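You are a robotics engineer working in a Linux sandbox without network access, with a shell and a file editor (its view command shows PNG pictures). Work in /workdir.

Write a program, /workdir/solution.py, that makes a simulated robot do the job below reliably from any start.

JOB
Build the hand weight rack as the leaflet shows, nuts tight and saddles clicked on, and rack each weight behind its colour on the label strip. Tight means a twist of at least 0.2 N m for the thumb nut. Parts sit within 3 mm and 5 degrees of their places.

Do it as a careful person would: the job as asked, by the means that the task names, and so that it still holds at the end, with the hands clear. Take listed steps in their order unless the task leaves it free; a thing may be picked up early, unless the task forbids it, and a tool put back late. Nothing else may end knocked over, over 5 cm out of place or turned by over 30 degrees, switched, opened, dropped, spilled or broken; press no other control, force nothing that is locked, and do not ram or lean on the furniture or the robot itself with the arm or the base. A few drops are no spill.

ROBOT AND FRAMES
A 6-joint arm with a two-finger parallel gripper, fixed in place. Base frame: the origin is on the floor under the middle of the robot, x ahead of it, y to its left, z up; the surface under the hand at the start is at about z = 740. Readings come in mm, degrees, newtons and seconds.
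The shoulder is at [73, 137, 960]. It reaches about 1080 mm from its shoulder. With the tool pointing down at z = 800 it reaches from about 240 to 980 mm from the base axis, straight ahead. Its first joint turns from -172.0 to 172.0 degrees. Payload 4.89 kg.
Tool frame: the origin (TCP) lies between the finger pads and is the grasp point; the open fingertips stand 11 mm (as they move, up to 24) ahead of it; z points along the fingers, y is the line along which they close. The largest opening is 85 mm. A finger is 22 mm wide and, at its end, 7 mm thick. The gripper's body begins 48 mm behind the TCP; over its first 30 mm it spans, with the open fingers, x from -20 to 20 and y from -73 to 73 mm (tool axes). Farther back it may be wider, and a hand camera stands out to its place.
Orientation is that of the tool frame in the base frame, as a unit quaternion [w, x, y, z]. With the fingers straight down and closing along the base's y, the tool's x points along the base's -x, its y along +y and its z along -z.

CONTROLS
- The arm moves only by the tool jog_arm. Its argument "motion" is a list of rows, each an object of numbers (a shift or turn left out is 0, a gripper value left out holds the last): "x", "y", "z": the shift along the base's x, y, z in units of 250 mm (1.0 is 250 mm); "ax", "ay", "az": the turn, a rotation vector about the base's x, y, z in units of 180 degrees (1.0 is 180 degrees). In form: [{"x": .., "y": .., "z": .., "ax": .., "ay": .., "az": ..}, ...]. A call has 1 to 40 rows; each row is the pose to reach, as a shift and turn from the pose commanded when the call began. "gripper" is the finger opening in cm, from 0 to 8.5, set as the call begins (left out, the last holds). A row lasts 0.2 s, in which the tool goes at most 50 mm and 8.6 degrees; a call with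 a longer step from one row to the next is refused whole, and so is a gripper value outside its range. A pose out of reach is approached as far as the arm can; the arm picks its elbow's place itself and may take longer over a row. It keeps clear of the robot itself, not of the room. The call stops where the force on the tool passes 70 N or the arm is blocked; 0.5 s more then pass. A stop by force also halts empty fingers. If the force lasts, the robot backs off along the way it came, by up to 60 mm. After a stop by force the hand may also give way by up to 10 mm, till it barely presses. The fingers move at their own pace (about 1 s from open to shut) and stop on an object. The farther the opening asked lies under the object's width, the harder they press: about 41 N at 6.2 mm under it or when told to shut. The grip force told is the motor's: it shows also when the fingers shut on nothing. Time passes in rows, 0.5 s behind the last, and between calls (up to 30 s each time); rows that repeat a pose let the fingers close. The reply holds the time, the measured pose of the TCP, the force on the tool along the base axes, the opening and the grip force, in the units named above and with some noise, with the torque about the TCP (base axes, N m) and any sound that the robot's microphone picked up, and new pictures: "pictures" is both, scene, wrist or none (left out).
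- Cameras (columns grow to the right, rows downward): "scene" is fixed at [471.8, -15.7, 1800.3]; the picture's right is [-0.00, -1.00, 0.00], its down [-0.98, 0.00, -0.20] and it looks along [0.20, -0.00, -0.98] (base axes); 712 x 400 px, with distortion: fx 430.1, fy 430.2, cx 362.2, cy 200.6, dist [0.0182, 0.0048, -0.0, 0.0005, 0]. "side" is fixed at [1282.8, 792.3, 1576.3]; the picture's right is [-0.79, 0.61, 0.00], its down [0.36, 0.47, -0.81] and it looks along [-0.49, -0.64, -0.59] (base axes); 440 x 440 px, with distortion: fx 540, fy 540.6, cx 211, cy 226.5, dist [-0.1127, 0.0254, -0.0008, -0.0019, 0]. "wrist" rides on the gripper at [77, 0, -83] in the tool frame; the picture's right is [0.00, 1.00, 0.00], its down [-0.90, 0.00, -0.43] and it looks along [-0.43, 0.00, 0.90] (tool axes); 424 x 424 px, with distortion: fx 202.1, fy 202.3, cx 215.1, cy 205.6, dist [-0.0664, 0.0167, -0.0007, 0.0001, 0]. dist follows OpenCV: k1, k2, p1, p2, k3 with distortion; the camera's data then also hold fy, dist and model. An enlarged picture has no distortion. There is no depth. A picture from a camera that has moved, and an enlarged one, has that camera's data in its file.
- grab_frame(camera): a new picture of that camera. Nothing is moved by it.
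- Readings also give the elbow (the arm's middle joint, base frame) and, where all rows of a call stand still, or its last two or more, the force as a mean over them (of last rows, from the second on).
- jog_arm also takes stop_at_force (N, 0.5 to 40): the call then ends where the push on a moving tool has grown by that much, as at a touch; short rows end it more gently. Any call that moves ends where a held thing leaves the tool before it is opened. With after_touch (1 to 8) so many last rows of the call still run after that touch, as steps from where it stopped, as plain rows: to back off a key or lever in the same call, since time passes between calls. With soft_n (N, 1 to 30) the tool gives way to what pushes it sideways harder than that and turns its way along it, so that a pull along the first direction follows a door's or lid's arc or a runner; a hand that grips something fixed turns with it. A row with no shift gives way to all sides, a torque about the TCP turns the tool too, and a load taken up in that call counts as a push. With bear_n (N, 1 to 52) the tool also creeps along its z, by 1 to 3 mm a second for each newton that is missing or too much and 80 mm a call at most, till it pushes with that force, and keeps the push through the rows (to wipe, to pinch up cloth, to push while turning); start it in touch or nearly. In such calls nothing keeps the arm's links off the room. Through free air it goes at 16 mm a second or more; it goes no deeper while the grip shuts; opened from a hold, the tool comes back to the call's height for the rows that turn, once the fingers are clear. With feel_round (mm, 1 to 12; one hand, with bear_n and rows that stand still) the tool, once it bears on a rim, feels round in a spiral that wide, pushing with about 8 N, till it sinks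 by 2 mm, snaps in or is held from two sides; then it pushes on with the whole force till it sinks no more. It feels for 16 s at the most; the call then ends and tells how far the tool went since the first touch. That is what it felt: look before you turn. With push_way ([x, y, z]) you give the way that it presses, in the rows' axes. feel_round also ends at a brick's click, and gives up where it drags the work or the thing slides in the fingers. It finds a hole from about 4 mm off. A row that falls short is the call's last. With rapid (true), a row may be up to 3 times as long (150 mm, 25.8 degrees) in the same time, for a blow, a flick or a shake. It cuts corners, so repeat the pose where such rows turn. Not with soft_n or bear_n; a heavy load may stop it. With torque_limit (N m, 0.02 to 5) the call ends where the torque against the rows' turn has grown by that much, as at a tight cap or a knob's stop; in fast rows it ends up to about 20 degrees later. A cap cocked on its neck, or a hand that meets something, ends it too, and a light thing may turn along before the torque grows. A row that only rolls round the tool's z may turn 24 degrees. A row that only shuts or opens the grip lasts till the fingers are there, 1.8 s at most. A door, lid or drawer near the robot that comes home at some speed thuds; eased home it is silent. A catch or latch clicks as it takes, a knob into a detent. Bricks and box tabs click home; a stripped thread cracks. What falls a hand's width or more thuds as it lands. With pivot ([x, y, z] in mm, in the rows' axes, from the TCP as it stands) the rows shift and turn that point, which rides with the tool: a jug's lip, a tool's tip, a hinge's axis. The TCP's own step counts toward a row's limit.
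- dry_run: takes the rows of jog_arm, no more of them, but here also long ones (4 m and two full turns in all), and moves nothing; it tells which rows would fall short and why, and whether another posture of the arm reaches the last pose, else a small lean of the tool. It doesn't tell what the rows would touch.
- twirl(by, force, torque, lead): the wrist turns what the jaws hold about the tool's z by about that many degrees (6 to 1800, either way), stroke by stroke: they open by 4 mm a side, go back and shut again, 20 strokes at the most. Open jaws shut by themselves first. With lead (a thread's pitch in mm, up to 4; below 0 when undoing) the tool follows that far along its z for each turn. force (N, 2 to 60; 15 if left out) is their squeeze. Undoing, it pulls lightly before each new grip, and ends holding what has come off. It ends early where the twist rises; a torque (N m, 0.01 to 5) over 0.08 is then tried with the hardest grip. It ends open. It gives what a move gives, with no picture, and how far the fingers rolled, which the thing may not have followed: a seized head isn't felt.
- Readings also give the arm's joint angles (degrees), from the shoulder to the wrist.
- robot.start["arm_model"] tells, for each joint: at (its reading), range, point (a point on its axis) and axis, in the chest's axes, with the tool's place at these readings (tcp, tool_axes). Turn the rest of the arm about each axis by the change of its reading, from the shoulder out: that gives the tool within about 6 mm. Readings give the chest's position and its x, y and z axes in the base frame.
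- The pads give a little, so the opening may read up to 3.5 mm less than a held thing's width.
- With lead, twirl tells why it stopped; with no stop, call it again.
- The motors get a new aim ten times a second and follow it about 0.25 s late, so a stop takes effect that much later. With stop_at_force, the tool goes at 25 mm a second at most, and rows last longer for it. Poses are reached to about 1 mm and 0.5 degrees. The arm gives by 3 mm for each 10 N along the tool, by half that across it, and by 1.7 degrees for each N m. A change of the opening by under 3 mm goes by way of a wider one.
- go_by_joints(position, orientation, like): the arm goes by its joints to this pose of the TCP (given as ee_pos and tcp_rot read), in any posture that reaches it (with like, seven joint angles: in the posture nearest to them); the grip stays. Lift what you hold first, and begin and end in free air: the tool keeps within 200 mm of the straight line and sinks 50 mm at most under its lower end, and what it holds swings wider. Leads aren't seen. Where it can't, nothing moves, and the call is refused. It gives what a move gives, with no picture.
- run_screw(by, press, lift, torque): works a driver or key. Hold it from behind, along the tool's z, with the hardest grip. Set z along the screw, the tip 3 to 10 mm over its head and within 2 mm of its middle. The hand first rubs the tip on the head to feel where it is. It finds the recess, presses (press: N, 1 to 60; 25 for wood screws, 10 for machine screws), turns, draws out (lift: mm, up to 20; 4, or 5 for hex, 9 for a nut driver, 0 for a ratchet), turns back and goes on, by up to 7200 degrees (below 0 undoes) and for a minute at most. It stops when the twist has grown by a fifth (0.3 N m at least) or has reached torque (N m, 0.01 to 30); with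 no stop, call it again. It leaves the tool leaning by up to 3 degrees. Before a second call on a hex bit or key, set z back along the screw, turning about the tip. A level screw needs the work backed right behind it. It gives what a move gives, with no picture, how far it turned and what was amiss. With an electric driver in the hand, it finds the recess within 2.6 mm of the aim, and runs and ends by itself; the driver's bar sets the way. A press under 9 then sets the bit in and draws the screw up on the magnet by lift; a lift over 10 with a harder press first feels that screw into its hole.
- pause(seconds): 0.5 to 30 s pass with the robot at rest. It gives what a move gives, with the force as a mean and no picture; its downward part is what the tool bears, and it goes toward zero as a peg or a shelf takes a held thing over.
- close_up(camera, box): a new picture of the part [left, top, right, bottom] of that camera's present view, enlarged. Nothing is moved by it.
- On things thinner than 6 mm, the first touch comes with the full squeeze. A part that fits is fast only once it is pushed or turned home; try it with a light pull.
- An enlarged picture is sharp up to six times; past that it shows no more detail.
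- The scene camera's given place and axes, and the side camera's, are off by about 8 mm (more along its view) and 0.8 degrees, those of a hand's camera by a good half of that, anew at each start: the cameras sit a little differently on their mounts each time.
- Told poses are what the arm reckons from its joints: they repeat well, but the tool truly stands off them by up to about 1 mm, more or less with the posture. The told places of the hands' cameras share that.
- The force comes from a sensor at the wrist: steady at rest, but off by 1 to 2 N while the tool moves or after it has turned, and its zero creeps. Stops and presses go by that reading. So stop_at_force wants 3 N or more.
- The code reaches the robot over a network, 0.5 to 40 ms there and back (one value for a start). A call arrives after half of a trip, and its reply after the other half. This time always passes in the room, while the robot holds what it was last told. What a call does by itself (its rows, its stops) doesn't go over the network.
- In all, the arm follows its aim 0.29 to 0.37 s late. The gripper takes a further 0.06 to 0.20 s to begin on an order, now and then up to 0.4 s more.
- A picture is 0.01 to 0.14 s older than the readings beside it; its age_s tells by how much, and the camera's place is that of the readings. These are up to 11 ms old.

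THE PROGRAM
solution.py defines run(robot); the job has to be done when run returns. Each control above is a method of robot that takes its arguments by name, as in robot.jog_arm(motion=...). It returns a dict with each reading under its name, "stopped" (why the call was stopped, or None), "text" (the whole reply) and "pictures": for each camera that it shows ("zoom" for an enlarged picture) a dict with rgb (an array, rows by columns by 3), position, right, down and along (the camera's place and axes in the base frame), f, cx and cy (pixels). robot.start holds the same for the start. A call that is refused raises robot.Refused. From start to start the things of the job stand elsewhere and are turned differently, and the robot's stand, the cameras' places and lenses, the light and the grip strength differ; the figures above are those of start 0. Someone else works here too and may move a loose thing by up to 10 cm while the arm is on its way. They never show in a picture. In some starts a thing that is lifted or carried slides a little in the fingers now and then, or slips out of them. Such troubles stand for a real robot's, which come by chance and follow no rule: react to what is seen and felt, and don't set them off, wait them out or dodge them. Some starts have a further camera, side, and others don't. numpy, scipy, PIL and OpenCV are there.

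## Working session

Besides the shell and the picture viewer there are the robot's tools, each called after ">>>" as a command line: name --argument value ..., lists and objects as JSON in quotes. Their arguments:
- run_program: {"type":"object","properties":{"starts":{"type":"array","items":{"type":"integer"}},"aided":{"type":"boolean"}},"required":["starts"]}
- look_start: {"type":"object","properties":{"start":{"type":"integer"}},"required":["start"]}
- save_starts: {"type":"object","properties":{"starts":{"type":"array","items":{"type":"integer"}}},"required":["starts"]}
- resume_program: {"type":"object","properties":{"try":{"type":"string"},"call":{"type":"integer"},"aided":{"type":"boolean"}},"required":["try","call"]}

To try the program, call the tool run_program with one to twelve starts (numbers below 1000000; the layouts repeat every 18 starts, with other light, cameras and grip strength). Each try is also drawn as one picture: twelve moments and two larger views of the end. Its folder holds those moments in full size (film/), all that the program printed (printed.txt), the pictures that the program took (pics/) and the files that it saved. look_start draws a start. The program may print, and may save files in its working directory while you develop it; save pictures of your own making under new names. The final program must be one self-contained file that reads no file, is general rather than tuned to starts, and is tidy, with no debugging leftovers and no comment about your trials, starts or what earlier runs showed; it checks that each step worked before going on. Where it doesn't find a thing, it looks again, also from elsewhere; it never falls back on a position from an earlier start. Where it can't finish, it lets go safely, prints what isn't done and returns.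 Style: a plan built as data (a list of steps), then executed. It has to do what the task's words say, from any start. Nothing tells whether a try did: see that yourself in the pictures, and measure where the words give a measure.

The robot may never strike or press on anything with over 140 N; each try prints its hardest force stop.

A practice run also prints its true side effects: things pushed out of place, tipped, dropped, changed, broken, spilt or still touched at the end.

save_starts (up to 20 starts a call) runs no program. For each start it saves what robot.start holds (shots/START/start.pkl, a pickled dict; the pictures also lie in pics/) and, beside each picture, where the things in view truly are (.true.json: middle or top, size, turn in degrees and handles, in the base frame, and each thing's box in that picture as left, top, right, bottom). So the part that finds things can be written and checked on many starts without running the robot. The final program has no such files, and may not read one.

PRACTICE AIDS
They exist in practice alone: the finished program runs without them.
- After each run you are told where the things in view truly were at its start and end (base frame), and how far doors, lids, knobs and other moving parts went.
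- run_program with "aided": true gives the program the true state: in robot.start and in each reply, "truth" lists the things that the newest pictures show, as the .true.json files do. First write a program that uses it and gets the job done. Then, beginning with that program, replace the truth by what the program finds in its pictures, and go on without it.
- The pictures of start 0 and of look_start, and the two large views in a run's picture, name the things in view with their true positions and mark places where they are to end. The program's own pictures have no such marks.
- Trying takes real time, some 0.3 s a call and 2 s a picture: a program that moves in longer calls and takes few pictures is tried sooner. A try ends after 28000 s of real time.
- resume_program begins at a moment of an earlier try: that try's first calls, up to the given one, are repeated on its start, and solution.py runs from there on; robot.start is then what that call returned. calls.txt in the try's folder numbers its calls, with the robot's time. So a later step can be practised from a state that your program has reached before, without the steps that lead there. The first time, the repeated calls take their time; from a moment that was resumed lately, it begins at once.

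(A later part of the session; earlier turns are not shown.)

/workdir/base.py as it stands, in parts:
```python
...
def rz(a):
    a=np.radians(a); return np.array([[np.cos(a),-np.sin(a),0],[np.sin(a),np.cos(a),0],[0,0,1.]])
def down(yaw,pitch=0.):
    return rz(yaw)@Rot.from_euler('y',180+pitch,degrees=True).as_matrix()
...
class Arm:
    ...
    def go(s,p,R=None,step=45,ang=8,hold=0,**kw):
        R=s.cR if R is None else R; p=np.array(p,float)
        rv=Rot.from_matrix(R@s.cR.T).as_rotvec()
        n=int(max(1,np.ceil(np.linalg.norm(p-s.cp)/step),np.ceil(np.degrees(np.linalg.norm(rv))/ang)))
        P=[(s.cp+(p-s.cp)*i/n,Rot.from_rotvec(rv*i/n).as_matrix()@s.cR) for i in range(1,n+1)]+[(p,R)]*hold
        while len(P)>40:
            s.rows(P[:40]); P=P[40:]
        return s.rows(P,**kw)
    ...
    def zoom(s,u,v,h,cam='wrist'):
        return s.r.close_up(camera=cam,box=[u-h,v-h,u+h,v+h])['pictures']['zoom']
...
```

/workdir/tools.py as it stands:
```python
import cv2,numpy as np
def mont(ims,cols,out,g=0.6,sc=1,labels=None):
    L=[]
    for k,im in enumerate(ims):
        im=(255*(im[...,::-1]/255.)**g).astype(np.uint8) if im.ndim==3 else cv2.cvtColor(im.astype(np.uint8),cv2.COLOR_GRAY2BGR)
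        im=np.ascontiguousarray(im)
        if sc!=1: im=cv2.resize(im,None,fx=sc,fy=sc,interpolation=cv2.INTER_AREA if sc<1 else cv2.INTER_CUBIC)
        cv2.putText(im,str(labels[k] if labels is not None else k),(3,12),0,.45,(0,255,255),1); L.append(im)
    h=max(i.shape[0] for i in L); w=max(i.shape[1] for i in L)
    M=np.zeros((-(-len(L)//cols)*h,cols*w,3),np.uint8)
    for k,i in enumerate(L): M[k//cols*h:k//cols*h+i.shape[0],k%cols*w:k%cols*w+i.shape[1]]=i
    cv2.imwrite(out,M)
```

View /workdir/v/a.png

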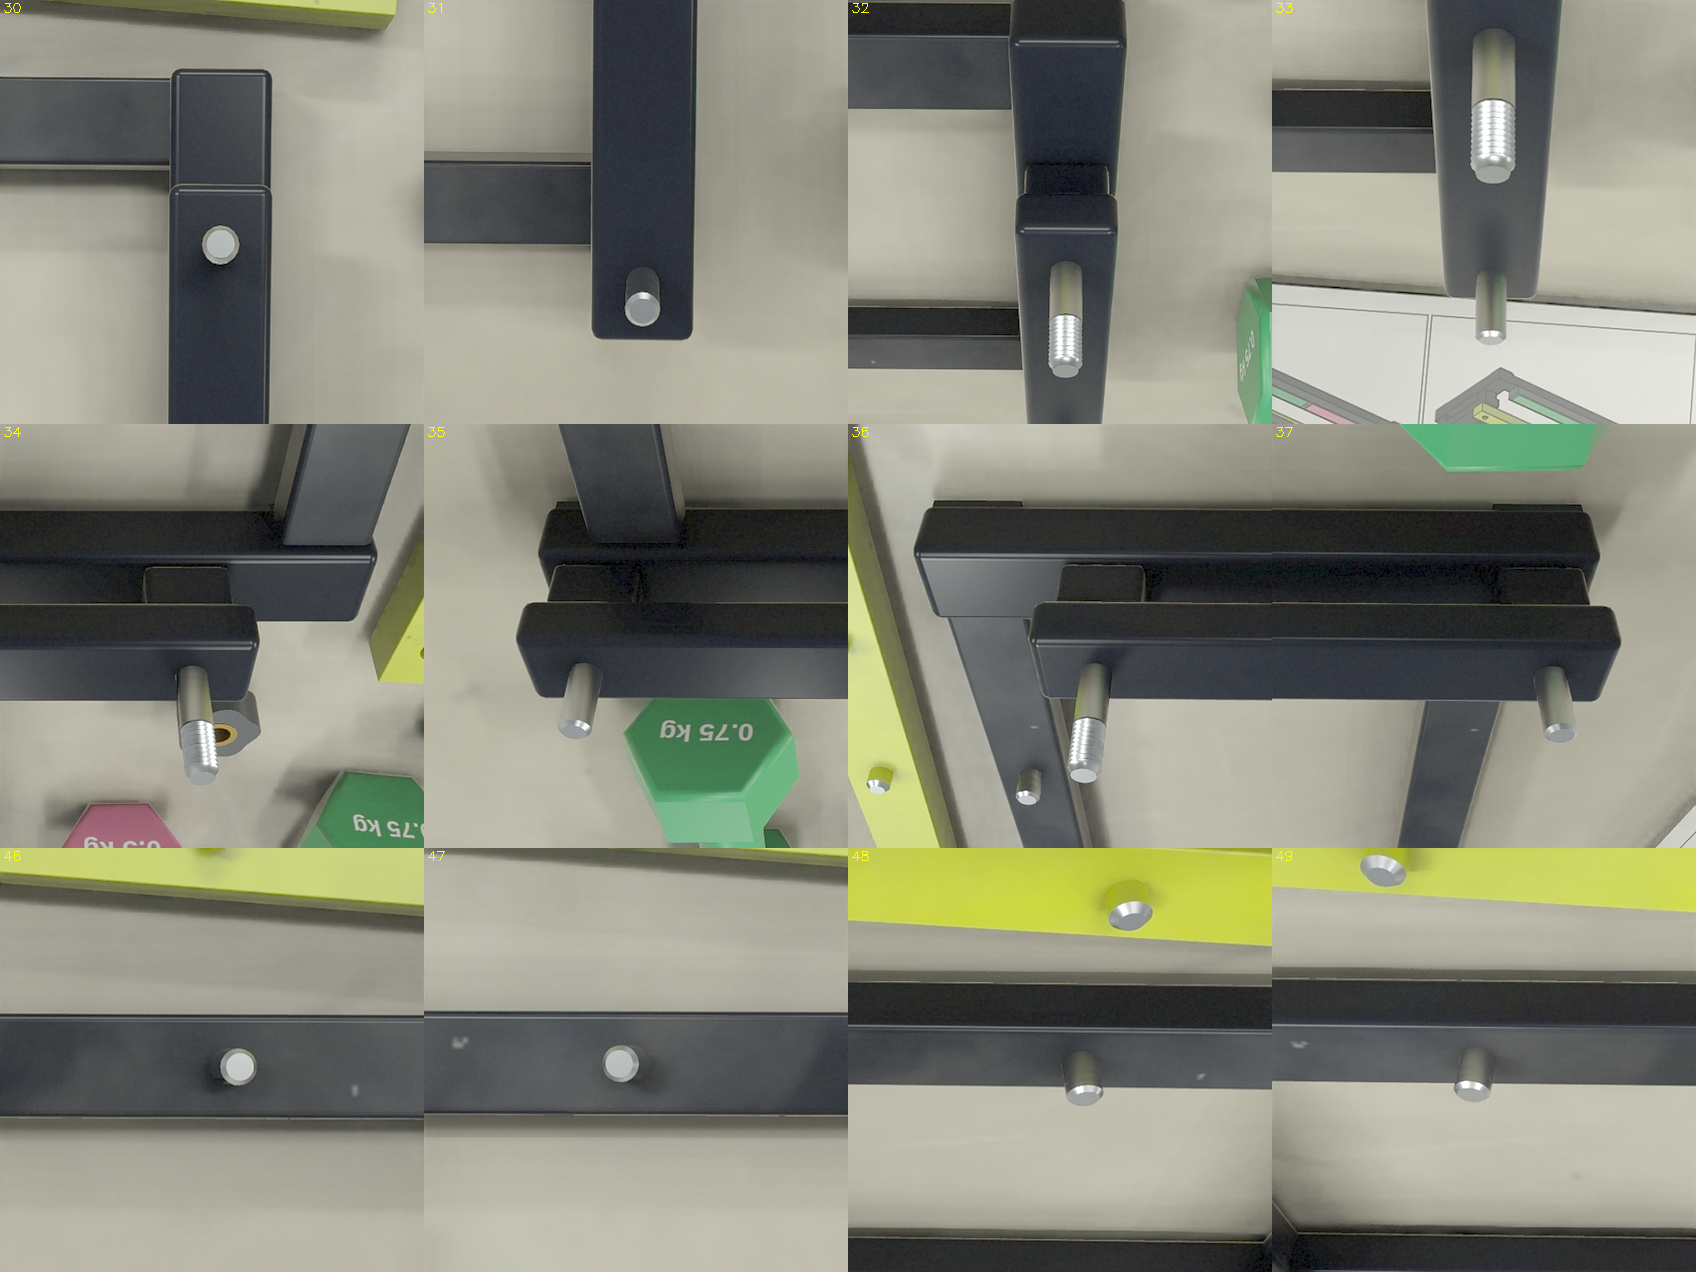

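View /workdir/v/b.png

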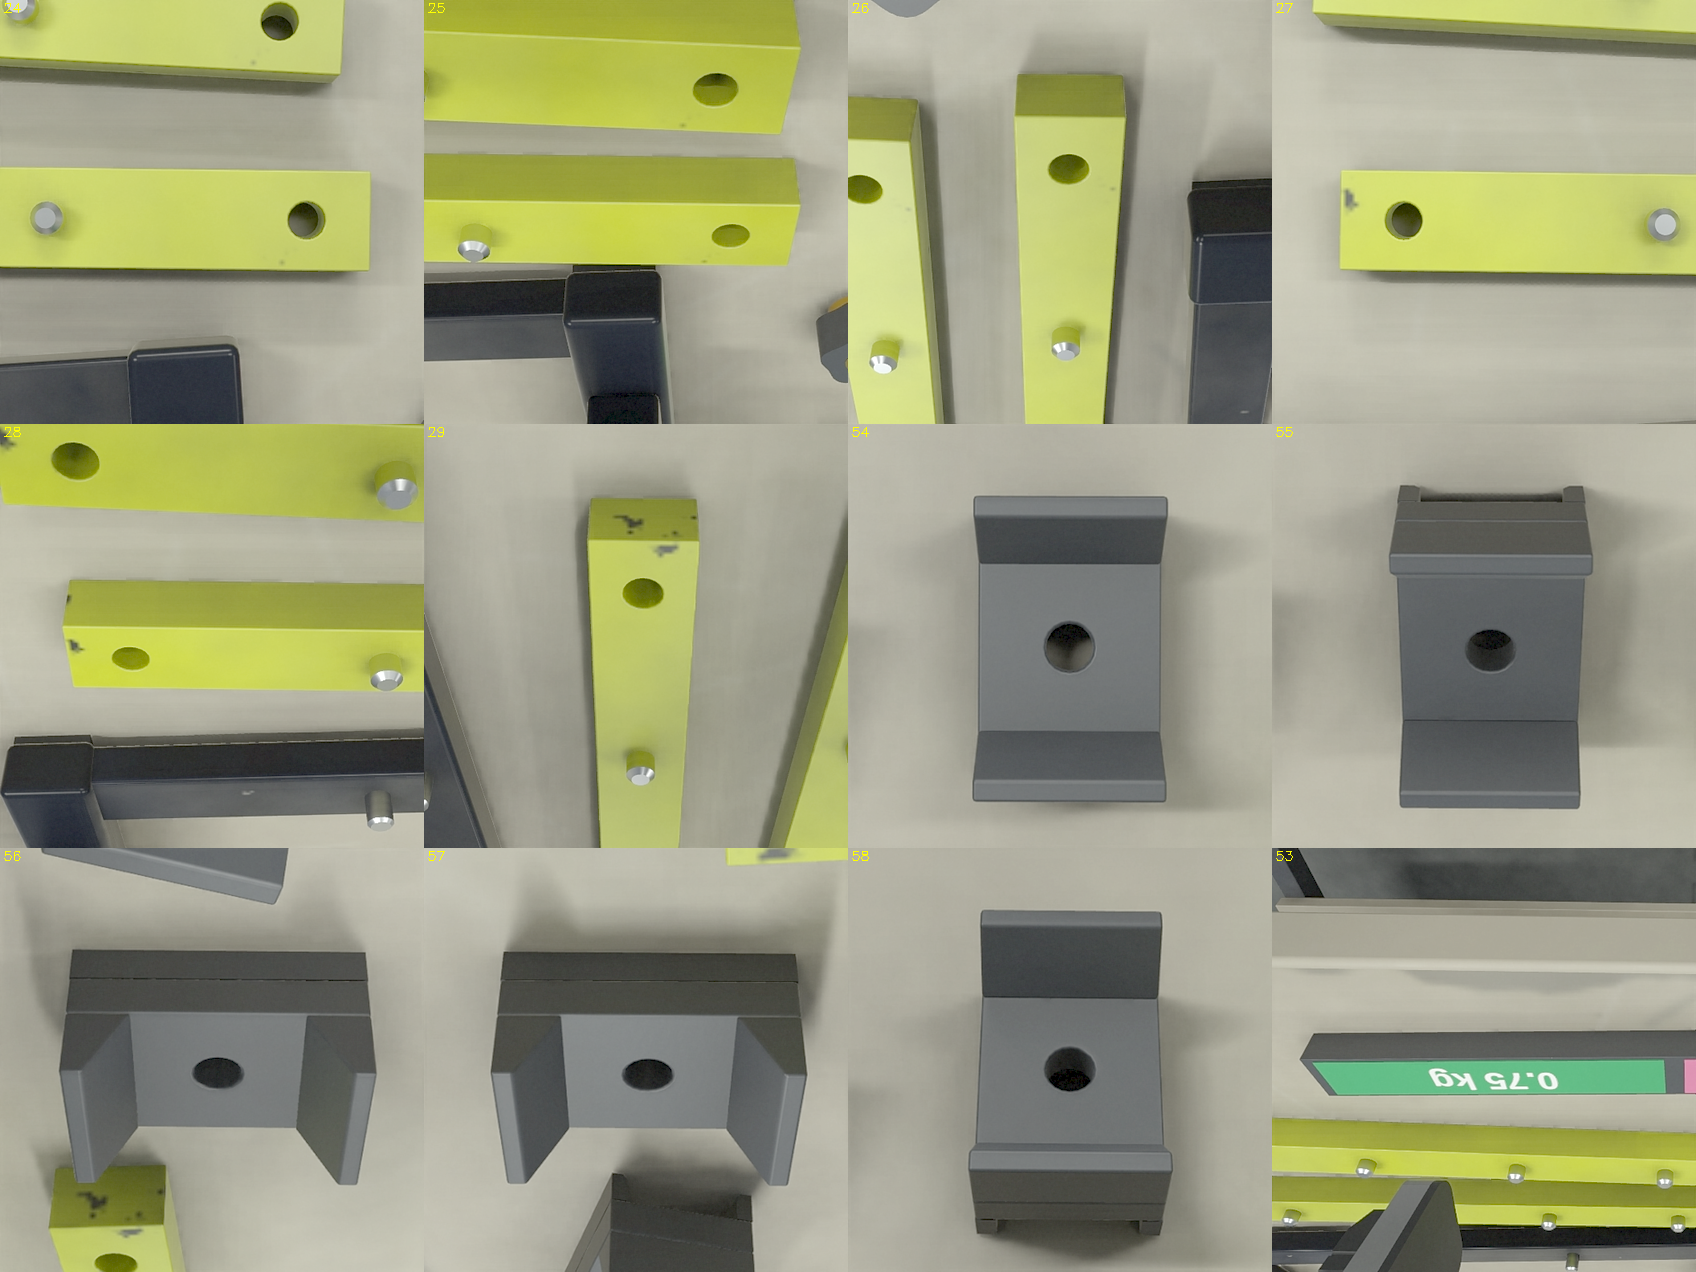

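```bash
cd /workdir; cat > cal0.py <<'E'
import pickle,numpy as np,cv2
from scipy.optimize import least_squares
from scipy.spatial.transform import Rotation as Rot
from tools import *
np.set_printoptions(precision=3,suppress=True,linewidth=150)
T,D=pickle.load(open('runs/004_start12/geo.pkl','rb'))
def camR(p): 
    return Rot.from_matrix(np.array([p['right'],p['down'],p['along']]).T).as_matrix()
if __name__=='__main__':
  A=np.array([d['R'].T@(d['pic']['position']-d['p']) for d in D]); print(A.mean(0),A.std(0))
  A=np.array([d['R'].T@camR(d['pic']) for d in D]); print(A.mean(0),A.std(0).max())
  obs=[]
  for d in D[:24]:
    im=cv2.GaussianBlur(d['pic']['rgb'].astype(np.float32),(0,0),1)
    s=im[...,0]-im[...,2]; m=(s>20)&(im[...,0]>1.15*im[...,1])&(im[...,1]>1.6*im[...,2])
    cs,_=cv2.findContours(m.astype(np.uint8),cv2.RETR_EXTERNAL,cv2.CHAIN_APPROX_NONE)
    if not cs: print('none'); continue
    c=max(cs,key=cv2.contourArea); e=cv2.fitEllipse(c)
    obs.append((int(d['tag'][3]),d['pic'],np.array(e[0]),max(e[1])))
  def res(x,ff=0):
    r=[]
    for k,p,uv,_ in obs:
        R=camR(p); c=(R@Rot.from_rotvec(x[3:6]/200).as_matrix()).T@(x[6+3*k:9+3*k]-p['position']-R@x[:3])
        r+=list((c[:2]/c[2]*(1+ff*x[12]/100)-(uv-[p['cx'],p['cy']])/p['f'])*c[2])
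    return np.array(r)
  for ff in (1,0):
    s=least_squares(res,np.r_[np.zeros(6),D[0]['t'],D[1]['t'],0],loss='soft_l1',f_scale=.3,args=(ff,))
    print(s.x,res(s.x,ff).std())
  print(res(s.x).reshape(-1,4))
  print(np.sqrt(np.diag(np.linalg.pinv(s.jac.T@s.jac))))
  print([round(o[3]/o[1]['f']*(camR(o[1]).T@(s.x[6+3*o[0]:9+3*o[0]]-o[1]['position'])-s.x[:3])[2],2) for o in obs[:8]])
  np.save('he12.npy',s.x[:6])
E
python3 cal0.py;python3 -c "
import pickle; from tools import *
T,D=pickle.load(open('runs/004_start12/geo.pkl','rb'))
I=[59,60,61,62,65,67,69,71]
mont([D[i]['pic']['rgb'] for i in I],4,'v/a.png',.5,labels=I)
print([d.get('gap') for d in D[65:]])
"
```

```text
[ 77.26    0.219 -83.356] [0.582 0.486 0.28 ]
[[ 0.001 -0.903 -0.43 ]
 [ 1.     0.001  0.001]
 [-0.    -0.43   0.903]] 0.0009551230056068491
[ -0.775  -2.579  13.208  -0.369  -1.045  -1.14  692.698  21.587 758.764 746.705 -49.305 758.277  -2.344] 11.131944416663838
[ -1.108  -2.435   6.193  -0.242  -0.734  -1.615 692.422  21.81  758.537 747.067 -49.544 758.316   0.   ] 11.504370096458947
[[ -0.123   0.055  -0.039  -0.091]
 [ -0.026  -0.033  -0.057   0.047]
 [  0.004   0.18    0.044   0.074]
 [ -0.091   0.204  -0.071   0.003]
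 [  0.307   0.082   0.25   -0.035]
 [  0.171  -0.052 -18.509  77.99 ]
 [  0.054   0.042   0.037  -0.096]
 [  0.37   -0.51    0.085   0.126]
 [  0.205  -0.226   0.245  -0.231]
 [ -0.037   0.076  -0.032   0.1  ]
 [ -0.102  -0.031  -0.219   0.106]
 [ -0.258  -0.239  -0.157  -0.203]]
[0.952 1.019 2.671 0.784 0.741 1.445 0.553 0.525 1.258 0.493 0.531 1.207 0.   ]
[np.float64(12.78), np.float64(12.72), np.float64(12.72), np.float64(12.74), np.float64(13.04), np.float64(12.52), np.float64(12.62), np.float64(12.58)]
[85.0, 70.3, 55.3, 45.1, 33.2, 24.5, 0.0]
```

View /workdir/v/a.png

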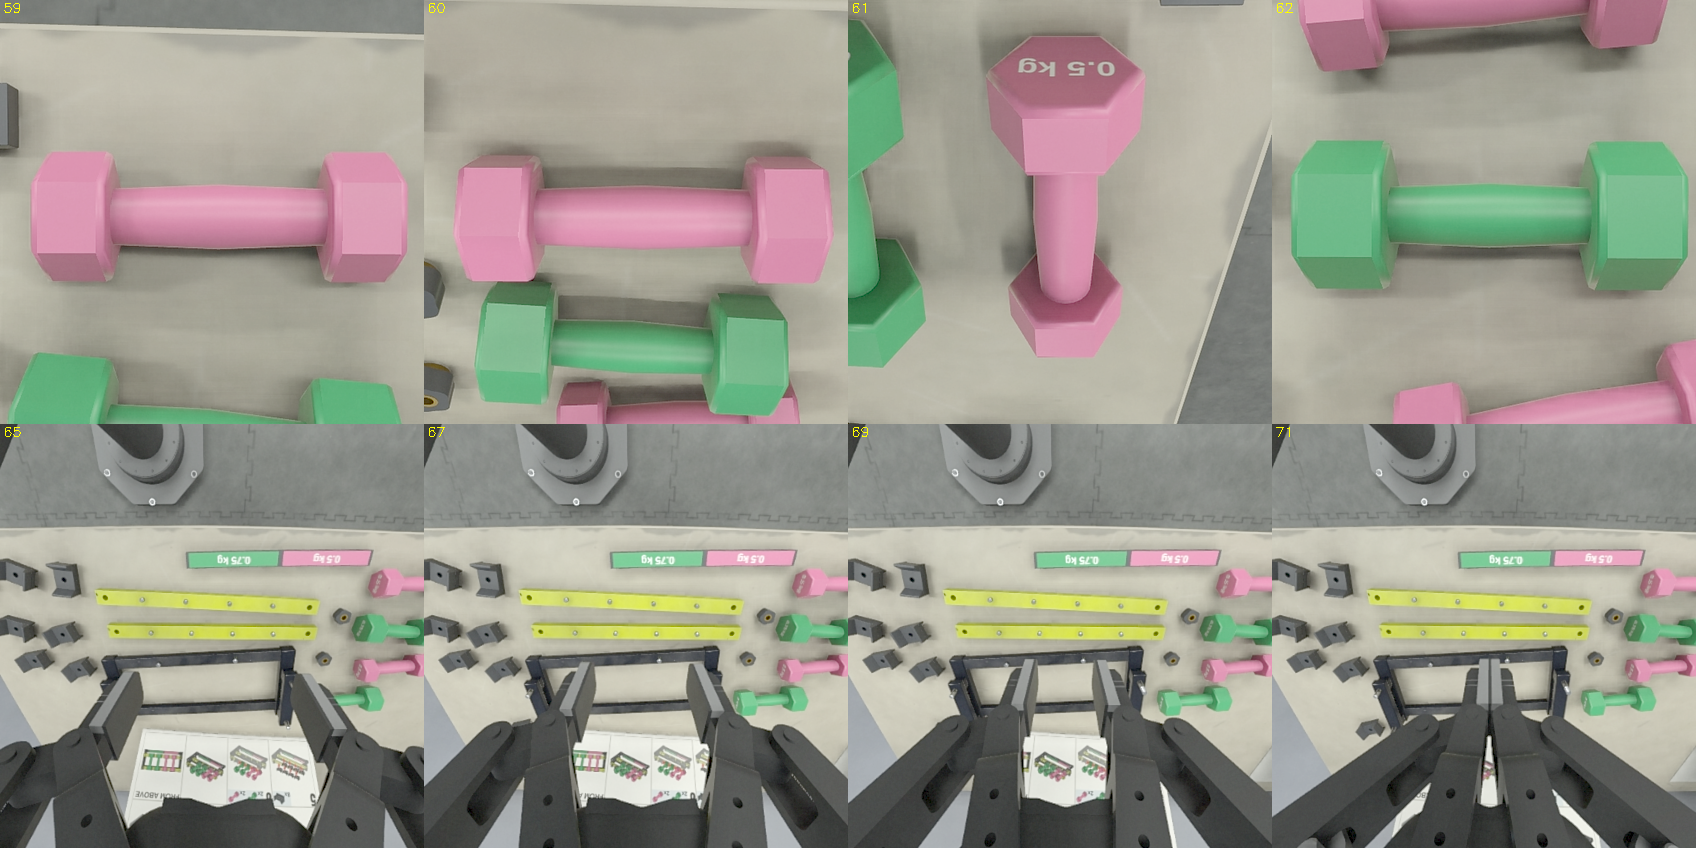

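```bash
cd /workdir; cat > geo.py <<'E'
import pickle,numpy as np,cv2,sys
from scipy.optimize import least_squares
from scipy.spatial.transform import Rotation as Rot
from scipy.ndimage import gaussian_filter1d
from tools import *
from base import rz
from cal0 import T,D,camR
he=np.load('he12.npy')
def box(x0,x1,y0,y1,z0,z1): return np.array([[x,y,z] for x in(x0,x1) for y in(y0,y1) for z in(z0,z1)],float)
def rbox(x0,x1,y0,y1,z0,z1,r):
    k=r*.586
    return np.vstack([box(x0,x1,y0+k,y1-k,z0+k,z1-k),box(x0+k,x1-k,y0,y1,z0+k,z1-k),box(x0+k,x1-k,y0+k,y1-k,z0,z1)])
def disc(x,y,z,r,n=24):
    a=np.arange(n)*2*np.pi/n; return np.c_[x+r*np.cos(a),y+r*np.sin(a),np.full(n,z)]
CH=dict(dark=lambda c:-c.mean(-1),bright=lambda c:c.mean(-1),yellow=lambda c:150*np.minimum(.5,(c[...,1]-c[...,2])/(c[...,1]+c[...,2]+10)),
 grey=lambda c:-150*np.minimum(.5,(c[...,1]-c[...,2])/(c[...,1]+c[...,2]+10)),
 pink=lambda c:200*(c[...,0]-c[...,1])/(c[...,1]+c[...,0]+20),green=lambda c:200*(c[...,1]-c[...,0])/(c[...,1]+c[...,0]+20),brass=lambda c:c[...,0]-c[...,2]*.3)
def proj(p,P,he,ff=0):
    R=camR(p); c=(P-p['position']-R@he[:3])@(R@Rot.from_rotvec(he[3:6]/200).as_matrix())
    return c[:,:2]/c[:,2:]*p['f']*(1+ff/100)+[p['cx'],p['cy']],c[:,2]
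def match(p,parts,rng,he,off=np.zeros(3),ff=0):
    im=p['rgb'].astype(np.float32); mask=np.zeros(im.shape[:2],np.uint8); H=[];o=0;out=[]
    for V,ch,solid in parts:
        uv,z=proj(p,V+off,he,ff)
        if z.min()<20: o+=len(V); continue
        h=cv2.convexHull(uv.astype(np.float32),returnPoints=False)[:,0]
        if solid: cv2.fillConvexPoly(mask,np.round(uv[h]).astype(np.int32),1)
        H.append((uv,z,h,o,ch,solid)); o+=len(V)
    for uv,z,h,o,ch,solid in H:
        for i,j in zip(h,np.roll(h,-1)):
            d=uv[j]-uv[i]; L=np.linalg.norm(d)
            if L<1: continue
            d/=L; n=np.array([d[1],-d[0]]); k=int(max(1,L//8)); s=(np.arange(k)+.5)/k
            q=uv[i]+s[:,None]*d*L; ok=(q>rng+2).all(1)&(q<421-rng).all(1); q=q[ok]; s=s[ok]
            if solid and len(q): e=np.round(q+3*n).astype(int); ok=mask[e[:,1],e[:,0]]==0; q=q[ok]; s=s[ok]
            if not len(q): continue
            t=np.arange(-rng-2,rng+2.01,.25); g=(q[:,None]+t[None,:,None]*n).astype(np.float32)
            c=sum(cv2.remap(im,g[...,0]+np.float32(d[0]*m),g[...,1]+np.float32(d[1]*m),cv2.INTER_LINEAR,borderMode=cv2.BORDER_REPLICATE) for m in(-1,0,1))/3
            G=np.abs(gaussian_filter1d(c.mean(-1),4,axis=1,order=1))*4 if ch=='any' else -gaussian_filter1d(CH[ch](c),4,axis=1,order=1)*4
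            b=G.argmax(1)
            for a in range(len(q)):
                if G[a,b[a]]>2:
                    w=s[a]*z[i]/(s[a]*z[i]+(1-s[a])*z[j]); out.append([o+i,o+j,w,*n,*(q[a]+t[b[a]]*n)])
    return np.array(out).reshape(-1,7)
def fit(model,par,I,rngs=(20,12,6,4,3),fixed=(),show=None,free_he=False,free_f=False):
    names=[k for k in par if k not in fixed]; n=len(names)
    x=np.r_[[par[k] for k in names],np.zeros(3*len(I)),he,0]; x0=x.copy()
    def build(x):
        q=dict(par); q.update(zip(names,x[:n])); q=type('P',(),q)
        return [(V@rz(q.yaw).T+[q.X,q.Y,q.Z],c,s) for V,c,s in model(q)]
    for rng in rngs:
        M=[match(D[i]['pic'],build(x),rng,x[-7:-1],x[n+3*k:n+3*k+3],x[-1]) for k,i in enumerate(I)]
        def res(x):
            V=np.vstack([v for v,_,_ in build(x)]); r=[]
            for k,(i,m) in enumerate(zip(I,M)):
                if not len(m): continue
                P=V[m[:,0].astype(int)]*(1-m[:,2:3])+V[m[:,1].astype(int)]*m[:,2:3]
                uv,z=proj(D[i]['pic'],P+x[n+3*k:n+3*k+3],x[-7:-1],x[-1]); e=((uv-m[:,5:])*m[:,3:5]).sum(1); c=rng/5
                r.append(np.sign(e)*c*np.sqrt(np.log1p((e/c)**2)))
            return np.concatenate(r+[x[n:-7]*(3 if rng<10 else 20),(x-x0)[:n]*.03,(x-x0)[-7:-1]*(.1 if free_he else 1000),x[-1:]*(.1 if free_f else 1000)])
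        s=least_squares(res,x,max_nfev=15); x=s.x
    print({k:round(float(v),2) for k,v in zip(names,x)},'rms',np.round(s.fun.std(),2),'off',x[n:-7].std().round(2),x[-7:].round(2))
    ims=[]
    for k,i in enumerate(I):
        p=D[i]['pic']; im=p['rgb'].copy()
        for V,c,s in build(x):
            uv,z=proj(p,V+x[n+3*k:n+3*k+3],x[-7:-1],x[-1])
            if z.min()>20: cv2.polylines(im,[np.round(cv2.convexHull(uv.astype(np.float32))*16).astype(np.int32)],True,(255,0,0),1,cv2.LINE_AA,4)
        ims.append(im)
    return ims
def pose(n,k=0):
    t=[x for x in T if n in x['name']][k]; return dict(X=t['centre'][0],Y=t['centre'][1],Z=740,yaw=t['yaw'])
def rail(q): return [(box(-q.L,q.L,-q.W,q.W,0,q.H),'yellow',1)]+[(disc(s*q.hx,0,q.H,q.hr),'dark',0) for s in(-1,1)]+[(np.vstack([disc(s*q.px,0,q.pz,q.pr),disc(s*q.px,0,q.pz+1.5,q.pr-1.5)]),'grey',0) for s in(-3,-1,1,3)]
def frame(q):
    P=[]
    for s in(-1,1):
        x=s*q.sx
        P+=[(rbox(x-q.lw,x+q.lw,-q.ly,q.ly,q.lz0,q.lz1,q.r),'dark',1),(rbox(x-q.uw,x+q.uw,q.uy0,q.uy1,q.uz0,q.uz1,q.r),'dark',1),(box(x-11,x+11,q.uy0+3,q.uy1-3,q.lz1,q.uz0),'dark',1)]
        P+=[(box(x-q.fw,x+q.fw,k*q.fy-q.fw,k*q.fy+q.fw,0,q.lz0),'dark',1) for k in(-1,1)]
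        for X,y,z in ((x,q.y0,q.zs if s<0 else q.zp),(x,q.y1,q.zp if s<0 else q.zs),(s*q.px,q.by0,q.pz)):
            P.append((disc(X,y,z,q.tr),'any',0))
    P+=[(box(-160,160,y-q.bw,y+q.bw,q.bz0,q.bz1),'dark',1) for y in(q.by0,q.by1)]
    return P
def saddle(q):
    P=[(box(-q.L,q.L,-q.W,q.W,q.z0,q.z1),'dark',1),(disc(0,0,q.z1,q.hr),'dark',0),(box(-q.a,q.a,-q.W,q.W,q.z1,q.z1)[::2],'any',0)]
    for s in(-1,1):
        P+=[(box(-q.L,q.L,s*q.sk,s*q.W,0,q.z0),'dark',1),(np.array([[s*x,y,z] for y in(-q.W,q.W) for x,z in((q.a,q.z1),(q.L,q.z1),(q.L,q.H),(q.b,q.H))]),'dark',1),(box(s*q.b,s*q.L,-q.W,q.W,q.H,q.H)[::2],'any',0)]
    return P
def strip(q): return [(box(-q.L,q.L,-q.W,q.W,0,q.H),'dark',1),(box(-q.b,-q.a,-q.w,q.w,q.H,q.H)[::2],'pink',0),(box(q.a,q.b,-q.w,q.w,q.H,q.H)[::2],'green',0)]
def weight(col):
    def f(q):
        ring=lambda y,r,n:disc(0,0,y,r,n)[:,[0,2,1]]+[0,0,q.R*.866]
        return [(np.vstack([ring(s*q.a,q.R-q.c,6),ring(s*(q.a+q.c),q.R,6),ring(s*(q.L-q.c),q.R,6),ring(s*q.L,q.R-q.c,6)]),col,1) for s in(-1,1)]+[(np.vstack([ring(-q.a,q.r0,24),ring(0,q.r1,24),ring(q.a,q.r0,24)]),col,1)]
    return f
def nut(q):
    a=np.arange(41)*2*np.pi/40; r=q.r+q.e*np.cos(5*a); xy=np.c_[r*np.cos(a),r*np.sin(a)]
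    return [(np.array([[*p,z] for p in((0,0),xy[i],xy[i+1]) for z in(q.z0,q.H)]),'dark',1) for i in range(40)]+[(disc(0,0,q.H,q.br),'brass',0)]
if __name__=='__main__':
    A=fit(nut,dict(pose('nut'),r=12.8,e=1,z0=5,H=18,br=6.3),list(range(0,24,2)),fixed=('Z',),free_he=True,free_f=True)[:1]
    A+=fit(nut,dict(pose('nut'),r=12.8,e=1,z0=5,H=18,br=6.3),list(range(0,24,2)),fixed=('Z',),free_he=True)[3:4]
    A+=fit(rail,dict(pose('rail'),L=188,W=12.5,H=16,hx=172,hr=4.6,px=35,pz=21.5,pr=4),range(24,30))[:2]
    A+=fit(saddle,dict(pose('saddle'),L=26,W=16.5,H=28,z0=6,z1=14,hr=4.5,a=15,b=23,sk=13),range(54,59))[1:3]
    A+=fit(strip,dict(pose('strip'),L=145,W=12,H=14,a=4,b=141,w=10.5),range(50,54),fixed=('Z',))[-1:]
    A+=fit(weight('pink'),dict(pose('vinyl',1),L=65,R=24.3,a=38,c=2,r0=10.5,r1=12),range(59,62),fixed=('Z',))[-1:]
    fit(weight('green'),dict(pose('vinyl',3),L=67.5,R=27.6,a=35,c=2,r0=10.5,r1=12),range(62,65),fixed=('Z',))
    B=fit(frame,dict(pose('frame'),sx=172,lw=14,ly=85,lz0=3,lz1=21,r=2,uw=12.5,uy0=-44,uy1=85,uz0=34,uz1=48,fw=12,fy=72,y0=-30,y1=72,zs=80,zp=68,px=80,pz=27,by0=-72,by1=62,bw=12,bz0=4,bz1=17,tr=3),range(30,50),rngs=(30,20,12,6,4,3))
    A+=[B[i] for i in(2,5,6,18)]
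    mont(A,4,'v/a.png',.5)
E
time python3 geo.py
```

```text
{'X': 692.25, 'Y': 21.83, 'yaw': -135.43, 'r': 13.05, 'e': 1.01, 'z0': 5.38, 'H': 18.78, 'br': 6.46} rms 0.4 off 0.11 [-1.21 -2.41  5.36 -0.25 -0.66 -1.94 -0.01]
{'X': 692.26, 'Y': 21.82, 'yaw': -135.45, 'r': 13.05, 'e': 1.0, 'z0': 5.38, 'H': 18.78, 'br': 6.46} rms 0.4 off 0.11 [-1.21 -2.4   5.38 -0.25 -0.66 -1.94 -0.  ]
{'X': 553.83, 'Y': -163.56, 'Z': 741.07, 'yaw': -135.04, 'L': 188.01, 'W': 12.72, 'H': 15.11, 'hx': 172.03, 'hr': 4.77, 'px': 36.07, 'pz': 20.66, 'pr': 3.86} rms 0.37 off 0.21 [-1.11 -2.44  6.19 -0.24 -0.73 -1.62  0.  ]
{'X': 315.6, 'Y': -269.65, 'Z': 740.62, 'yaw': 128.26, 'L': 25.79, 'W': 16.46, 'H': 27.55, 'z0': 3.37, 'z1': 14.58, 'hr': 4.62, 'a': 14.99, 'b': 25.79, 'sk': 12.95} rms 0.39 off 0.27 [-1.11 -2.44  6.19 -0.24 -0.73 -1.62 -0.  ]
{'X': 537.7, 'Y': 0.21, 'yaw': -133.16, 'L': 144.75, 'W': 12.07, 'H': 13.76, 'a': 3.5, 'b': 140.84, 'w': 11.05} rms 0.45 off 0.22 [-1.11 -2.44  6.19 -0.24 -0.73 -1.62 -0.  ]
{'X': 721.07, 'Y': 138.4, 'yaw': -43.71, 'L': 64.61, 'R': 24.28, 'a': 39.23, 'c': 2.22, 'r0': 10.22, 'r1': 11.79} rms 0.38 off 0.14 [-1.11 -2.44  6.19 -0.24 -0.73 -1.62 -0.  ]
{'X': 778.5, 'Y': 77.5, 'yaw': -48.75, 'L': 67.1, 'R': 27.63, 'a': 36.8, 'c': 2.21, 'r0': 10.04, 'r1': 11.57} rms 0.42 off 0.19 [-1.11 -2.44  6.19 -0.24 -0.73 -1.62 -0.  ]
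{'X': 628.51, 'Y': -271.2, 'Z': 740.62, 'yaw': -130.71, 'sx': 172.06, 'lw': 14.06, 'ly': 84.62, 'lz0': 3.49, 'lz1': 21.57, 'r': 3.07, 'uw': 12.69, 'uy0': -50.61, 'uy1': 84.69, 'uz0': 35.76, 'uz1': 49.61, 'fw': 11.99, 'fy': 71.11, 'y0': -29.01, 'y1': 69.11, 'zs': 79.66, 'zp': 67.74, 'px': 78.82, 'pz': 26.65, 'by0': -70.85, 'by1': 58.83, 'bw': 11.71, 'bz0': 1.51, 'bz1': 17.11, 'tr': 3.06} rms 0.44 off 0.23 [-1.11 -2.44  6.19 -0.24 -0.73 -1.62 -0.  ]
real	1m6.709s
user	1m31.965s
sys	0m0.268s
```

View /workdir/v/a.png

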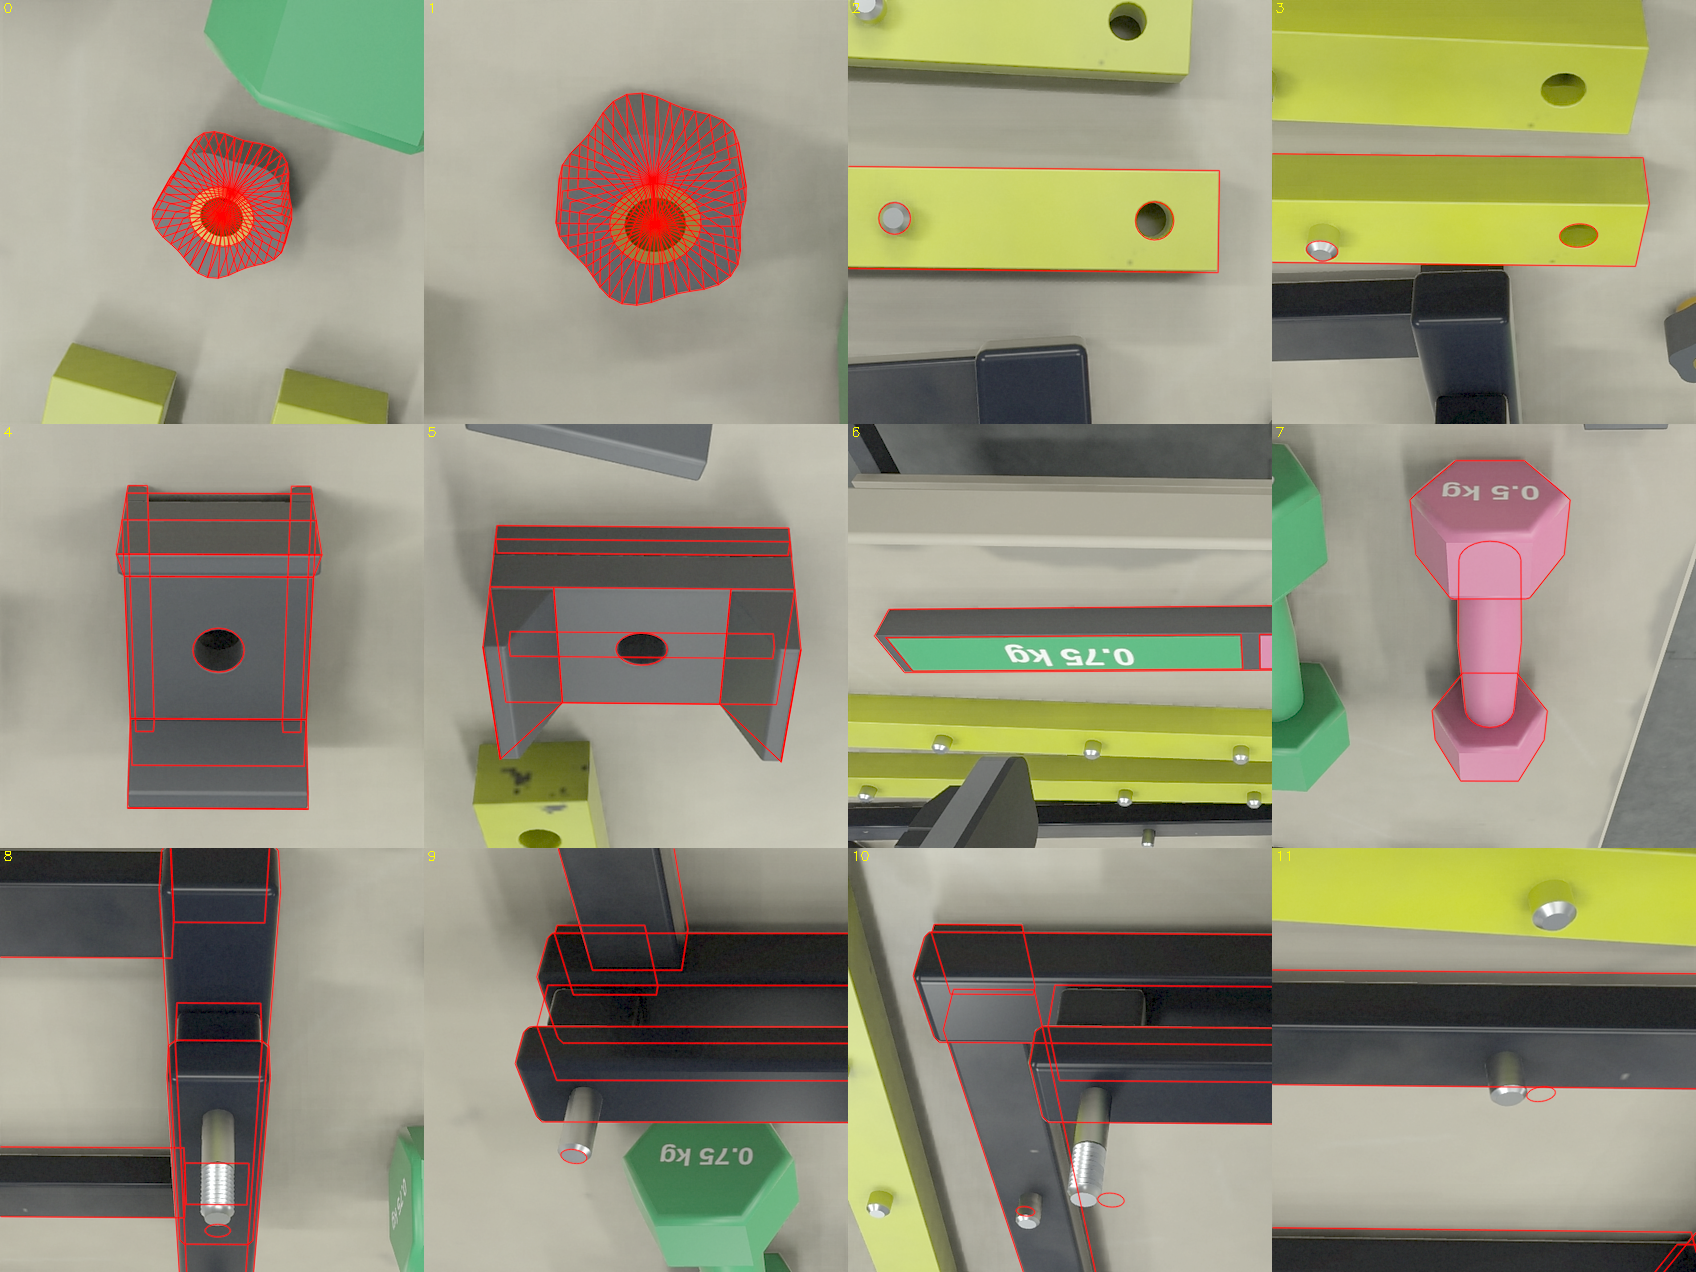

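```bash
cd /workdir; cat > geo2.py <<'E'
import geo; from geo import *
geo.he[:]=[-1.21,-2.4,5.38,-0.25,-0.66,-1.94]
B=fit(frame,dict(X=628.5,Y=-271.2,Z=740.6,yaw=-130.71,sx=172,lw=14,ly=85,lz0=3.5,lz1=21.5,r=3,uw=12.5,uy0=-50.6,uy1=85,uz0=35,uz1=49.6,fw=12,fy=71,y0=-35,y1=69,zs=80,zp=68,px=72,pz=27,by0=-71,by1=59,bw=12,bz0=2,bz1=17,tr=3),range(30,50),rngs=(8,5,4,3),free_he=True,free_f=True)
A=[B[i] for i in(0,3,6,18)]
A+=fit(saddle,dict(X=315.6,Y=-269.65,Z=740.6,yaw=128.26,L=26,W=16.5,H=27.5,z0=7,z1=14.5,hr=4.5,a=15,b=22.7,sk=13),range(54,59),rngs=(5,4,3),fixed=('z0',))[:4]
fit(rail,dict(pose('rail'),L=188,W=12.5,H=15,hx=172,hr=4.6,px=36,pz=21.5,pr=4),range(24,30))
mont(A,4,'v/a.png',.5,.75)
E
python3 geo2.py
```

```text
{'X': 628.56, 'Y': -271.29, 'Z': 740.9, 'yaw': -130.6, 'sx': 172.05, 'lw': 14.08, 'ly': 84.63, 'lz0': 3.48, 'lz1': 21.63, 'r': 3.17, 'uw': 12.69, 'uy0': -50.47, 'uy1': 84.65, 'uz0': 35.8, 'uz1': 49.79, 'fw': 12.0, 'fy': 71.09, 'y0': -34.93, 'y1': 68.94, 'zs': 78.68, 'zp': 66.86, 'px': 71.89, 'pz': 26.92, 'by0': -70.93, 'by1': 58.9, 'bw': 11.71, 'bz0': 1.42, 'bz1': 17.07, 'tr': 4.08} rms 0.45 off 0.13 [-1.04 -1.94  7.99 -0.06 -0.8  -2.13 -0.84]
{'X': 315.64, 'Y': -269.73, 'Z': 740.58, 'yaw': 128.34, 'L': 25.92, 'W': 16.49, 'H': 27.6, 'z1': 14.69, 'hr': 4.64, 'a': 15.05, 'b': 22.5, 'sk': 13.36} rms 0.42 off 0.18 [-1.21 -2.4   5.38 -0.25 -0.66 -1.94 -0.  ]
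{'X': 553.84, 'Y': -163.58, 'Z': 741.09, 'yaw': -134.96, 'L': 188.14, 'W': 12.77, 'H': 15.16, 'hx': 172.1, 'hr': 4.79, 'px': 36.02, 'pz': 20.72, 'pr': 3.87} rms 0.36 off 0.14 [-1.21 -2.4   5.38 -0.25 -0.66 -1.94  0.  ]
```

View /workdir/v/a.png

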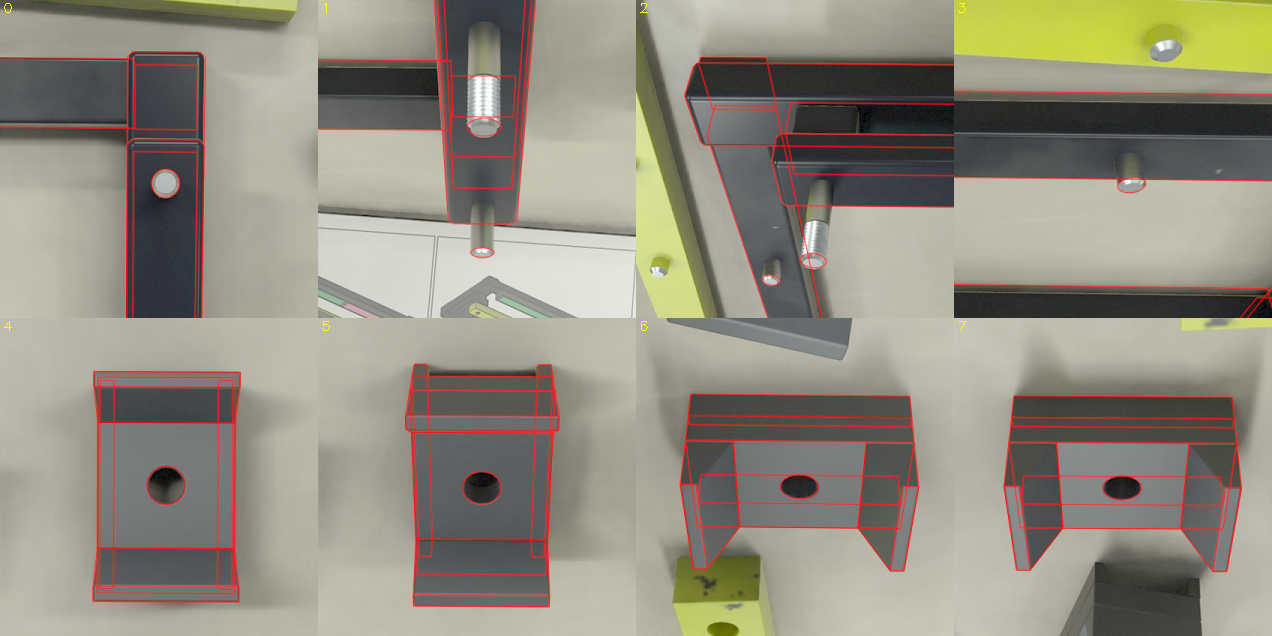

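```bash
cd /workdir
cat base.py > solution.py; cat >> solution.py <<'E'
import pickle
def run(robot):
    a=Arm(robot); D=[]; TT={}
    def note(r):
        for t in r.get('truth') or []: TT[(t['name'],tuple(t['centre']))]=t
    note(robot.start)
    fr=[x for x in TT.values() if 'frame' in x['name']][0]; c=np.array(fr['centre'])-[0,0,40]; Y=fr['yaw']
    if Y>0: Y-=180
    def at(tag,p,yaw,pitch=0,roll=0,box=[0,0,424,424]):
        R=down(Y+90+yaw,pitch)@Rot.from_euler('x',roll,degrees=True).as_matrix()
        r=a.go(c+rz(Y)@p,R,hold=2)
        if 'reach' in r['text']: print(tag,p,[l for l in r['text'].split('\n') if 'reach' in l])
        z=robot.close_up(camera='wrist',box=box); note(z)
        D.append(dict(tag=tag,pic=z['pictures']['zoom'],p=a.p,R=a.R,cp=a.cp,cR=a.cR,keys=list(z),truth=z.get('truth')))
    a.go(a.cp*[1,1,0]+[0,0,1100])
    for v in (([0,40,260],0),([-60,20,170],0,0,-25),([60,20,170],0,0,25),([0,-80,150],0,-25),([-60,0,220],90),([100,0,130],90),([-180,0,130],90),([-100,0,130],0),([-100,0,130],-90),([180,0,130],-90),([60,0,220],-90)): at('cal',*v)
    for x in (330,0,-330): at('survey',[x,-70,420],0,box=[65,0,365,300])
    pickle.dump((list(TT.values()),D,robot.start),open('geo.pkl','wb'))
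    if fr['centre'][0]==734:
        for m in ([dict(x=2.)],[dict(z=-.2)],[dict(x=-2.5,z=-1.)],[dict(az=.9),dict(az=1.8)]):
            print(robot.dry_run(motion=m))
        r=a.go(c+[-100,100,200],down(-130)); print(a.p-a.cp, [k for k in r])
        for i in range(3):
            r=robot.pause(seconds=.5); print(r['ee_pos']-a.cp,r['tcp_rot'])
        for yaw,g in ((-130,4.5),(-40,4.5)):
            a.go(a.cp,down(yaw),gripper=g,hold=5)
            s=robot.start['pictures']['side']; q=np.array([s['right'],s['down'],s['along']])@(a.p+[0,0,50]-s['position'])
            a.zoom(q[0]/q[2]*s['f']+s['cx'],q[1]/q[2]*s['f']+s['cy'],55,'side')
E
python3 - <<'E'
import pickle,numpy as np
np.set_printoptions(precision=4,suppress=True,linewidth=150)
for i in range(0,18,3):
    d=pickle.load(open(f'/workdir/shots/{i}/start.pkl','rb')); w=d['pictures']['wrist']; A=np.array(d['arm_model']['tool_axes'])@np.array(d['chest axes'])
    print(A@(w['position']-d['ee_pos']),A@w['along'],A@w['right'],w['cx'],w['cy'],w['dist'])
E
```

```text
[ 77.9171  -0.0648 -83.3783] [-0.4291 -0.0007  0.9032] [-0.0003  1.      0.0006] 215.1 205.6 [-0.0664  0.0167 -0.0007  0.0001  0.    ]
[ 76.2082  -0.4903 -83.0925] [-0.4302  0.0001  0.9027] [0.0015 1.     0.0006] 215.1 205.6 [-0.0664  0.0167 -0.0007  0.0001  0.    ]
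[ 77.4787   0.933  -83.7311] [-0.4299  0.0011  0.9029] [ 0.0015  1.     -0.0006] 215.1 205.6 [-0.0664  0.0167 -0.0007  0.0001  0.    ]
[ 77.1837   0.7447 -83.4156] [-0.4298 -0.0009  0.9029] [-0.0014  1.      0.0003] 215.1 205.6 [-0.0664  0.0167 -0.0007  0.0001  0.    ]
[ 77.3175   0.7803 -83.5851] [-0.4301  0.0011  0.9028] [ 0.0011  1.     -0.0007] 215.1 205.6 [-0.0664  0.0167 -0.0007  0.0001  0.    ]
[ 76.3917  -0.6007 -83.4076] [-0.4313  0.0004  0.9021] [ 0.0007  1.     -0.0002] 215.1 205.6 [-0.0664  0.0167 -0.0007  0.0001  0.    ]
```

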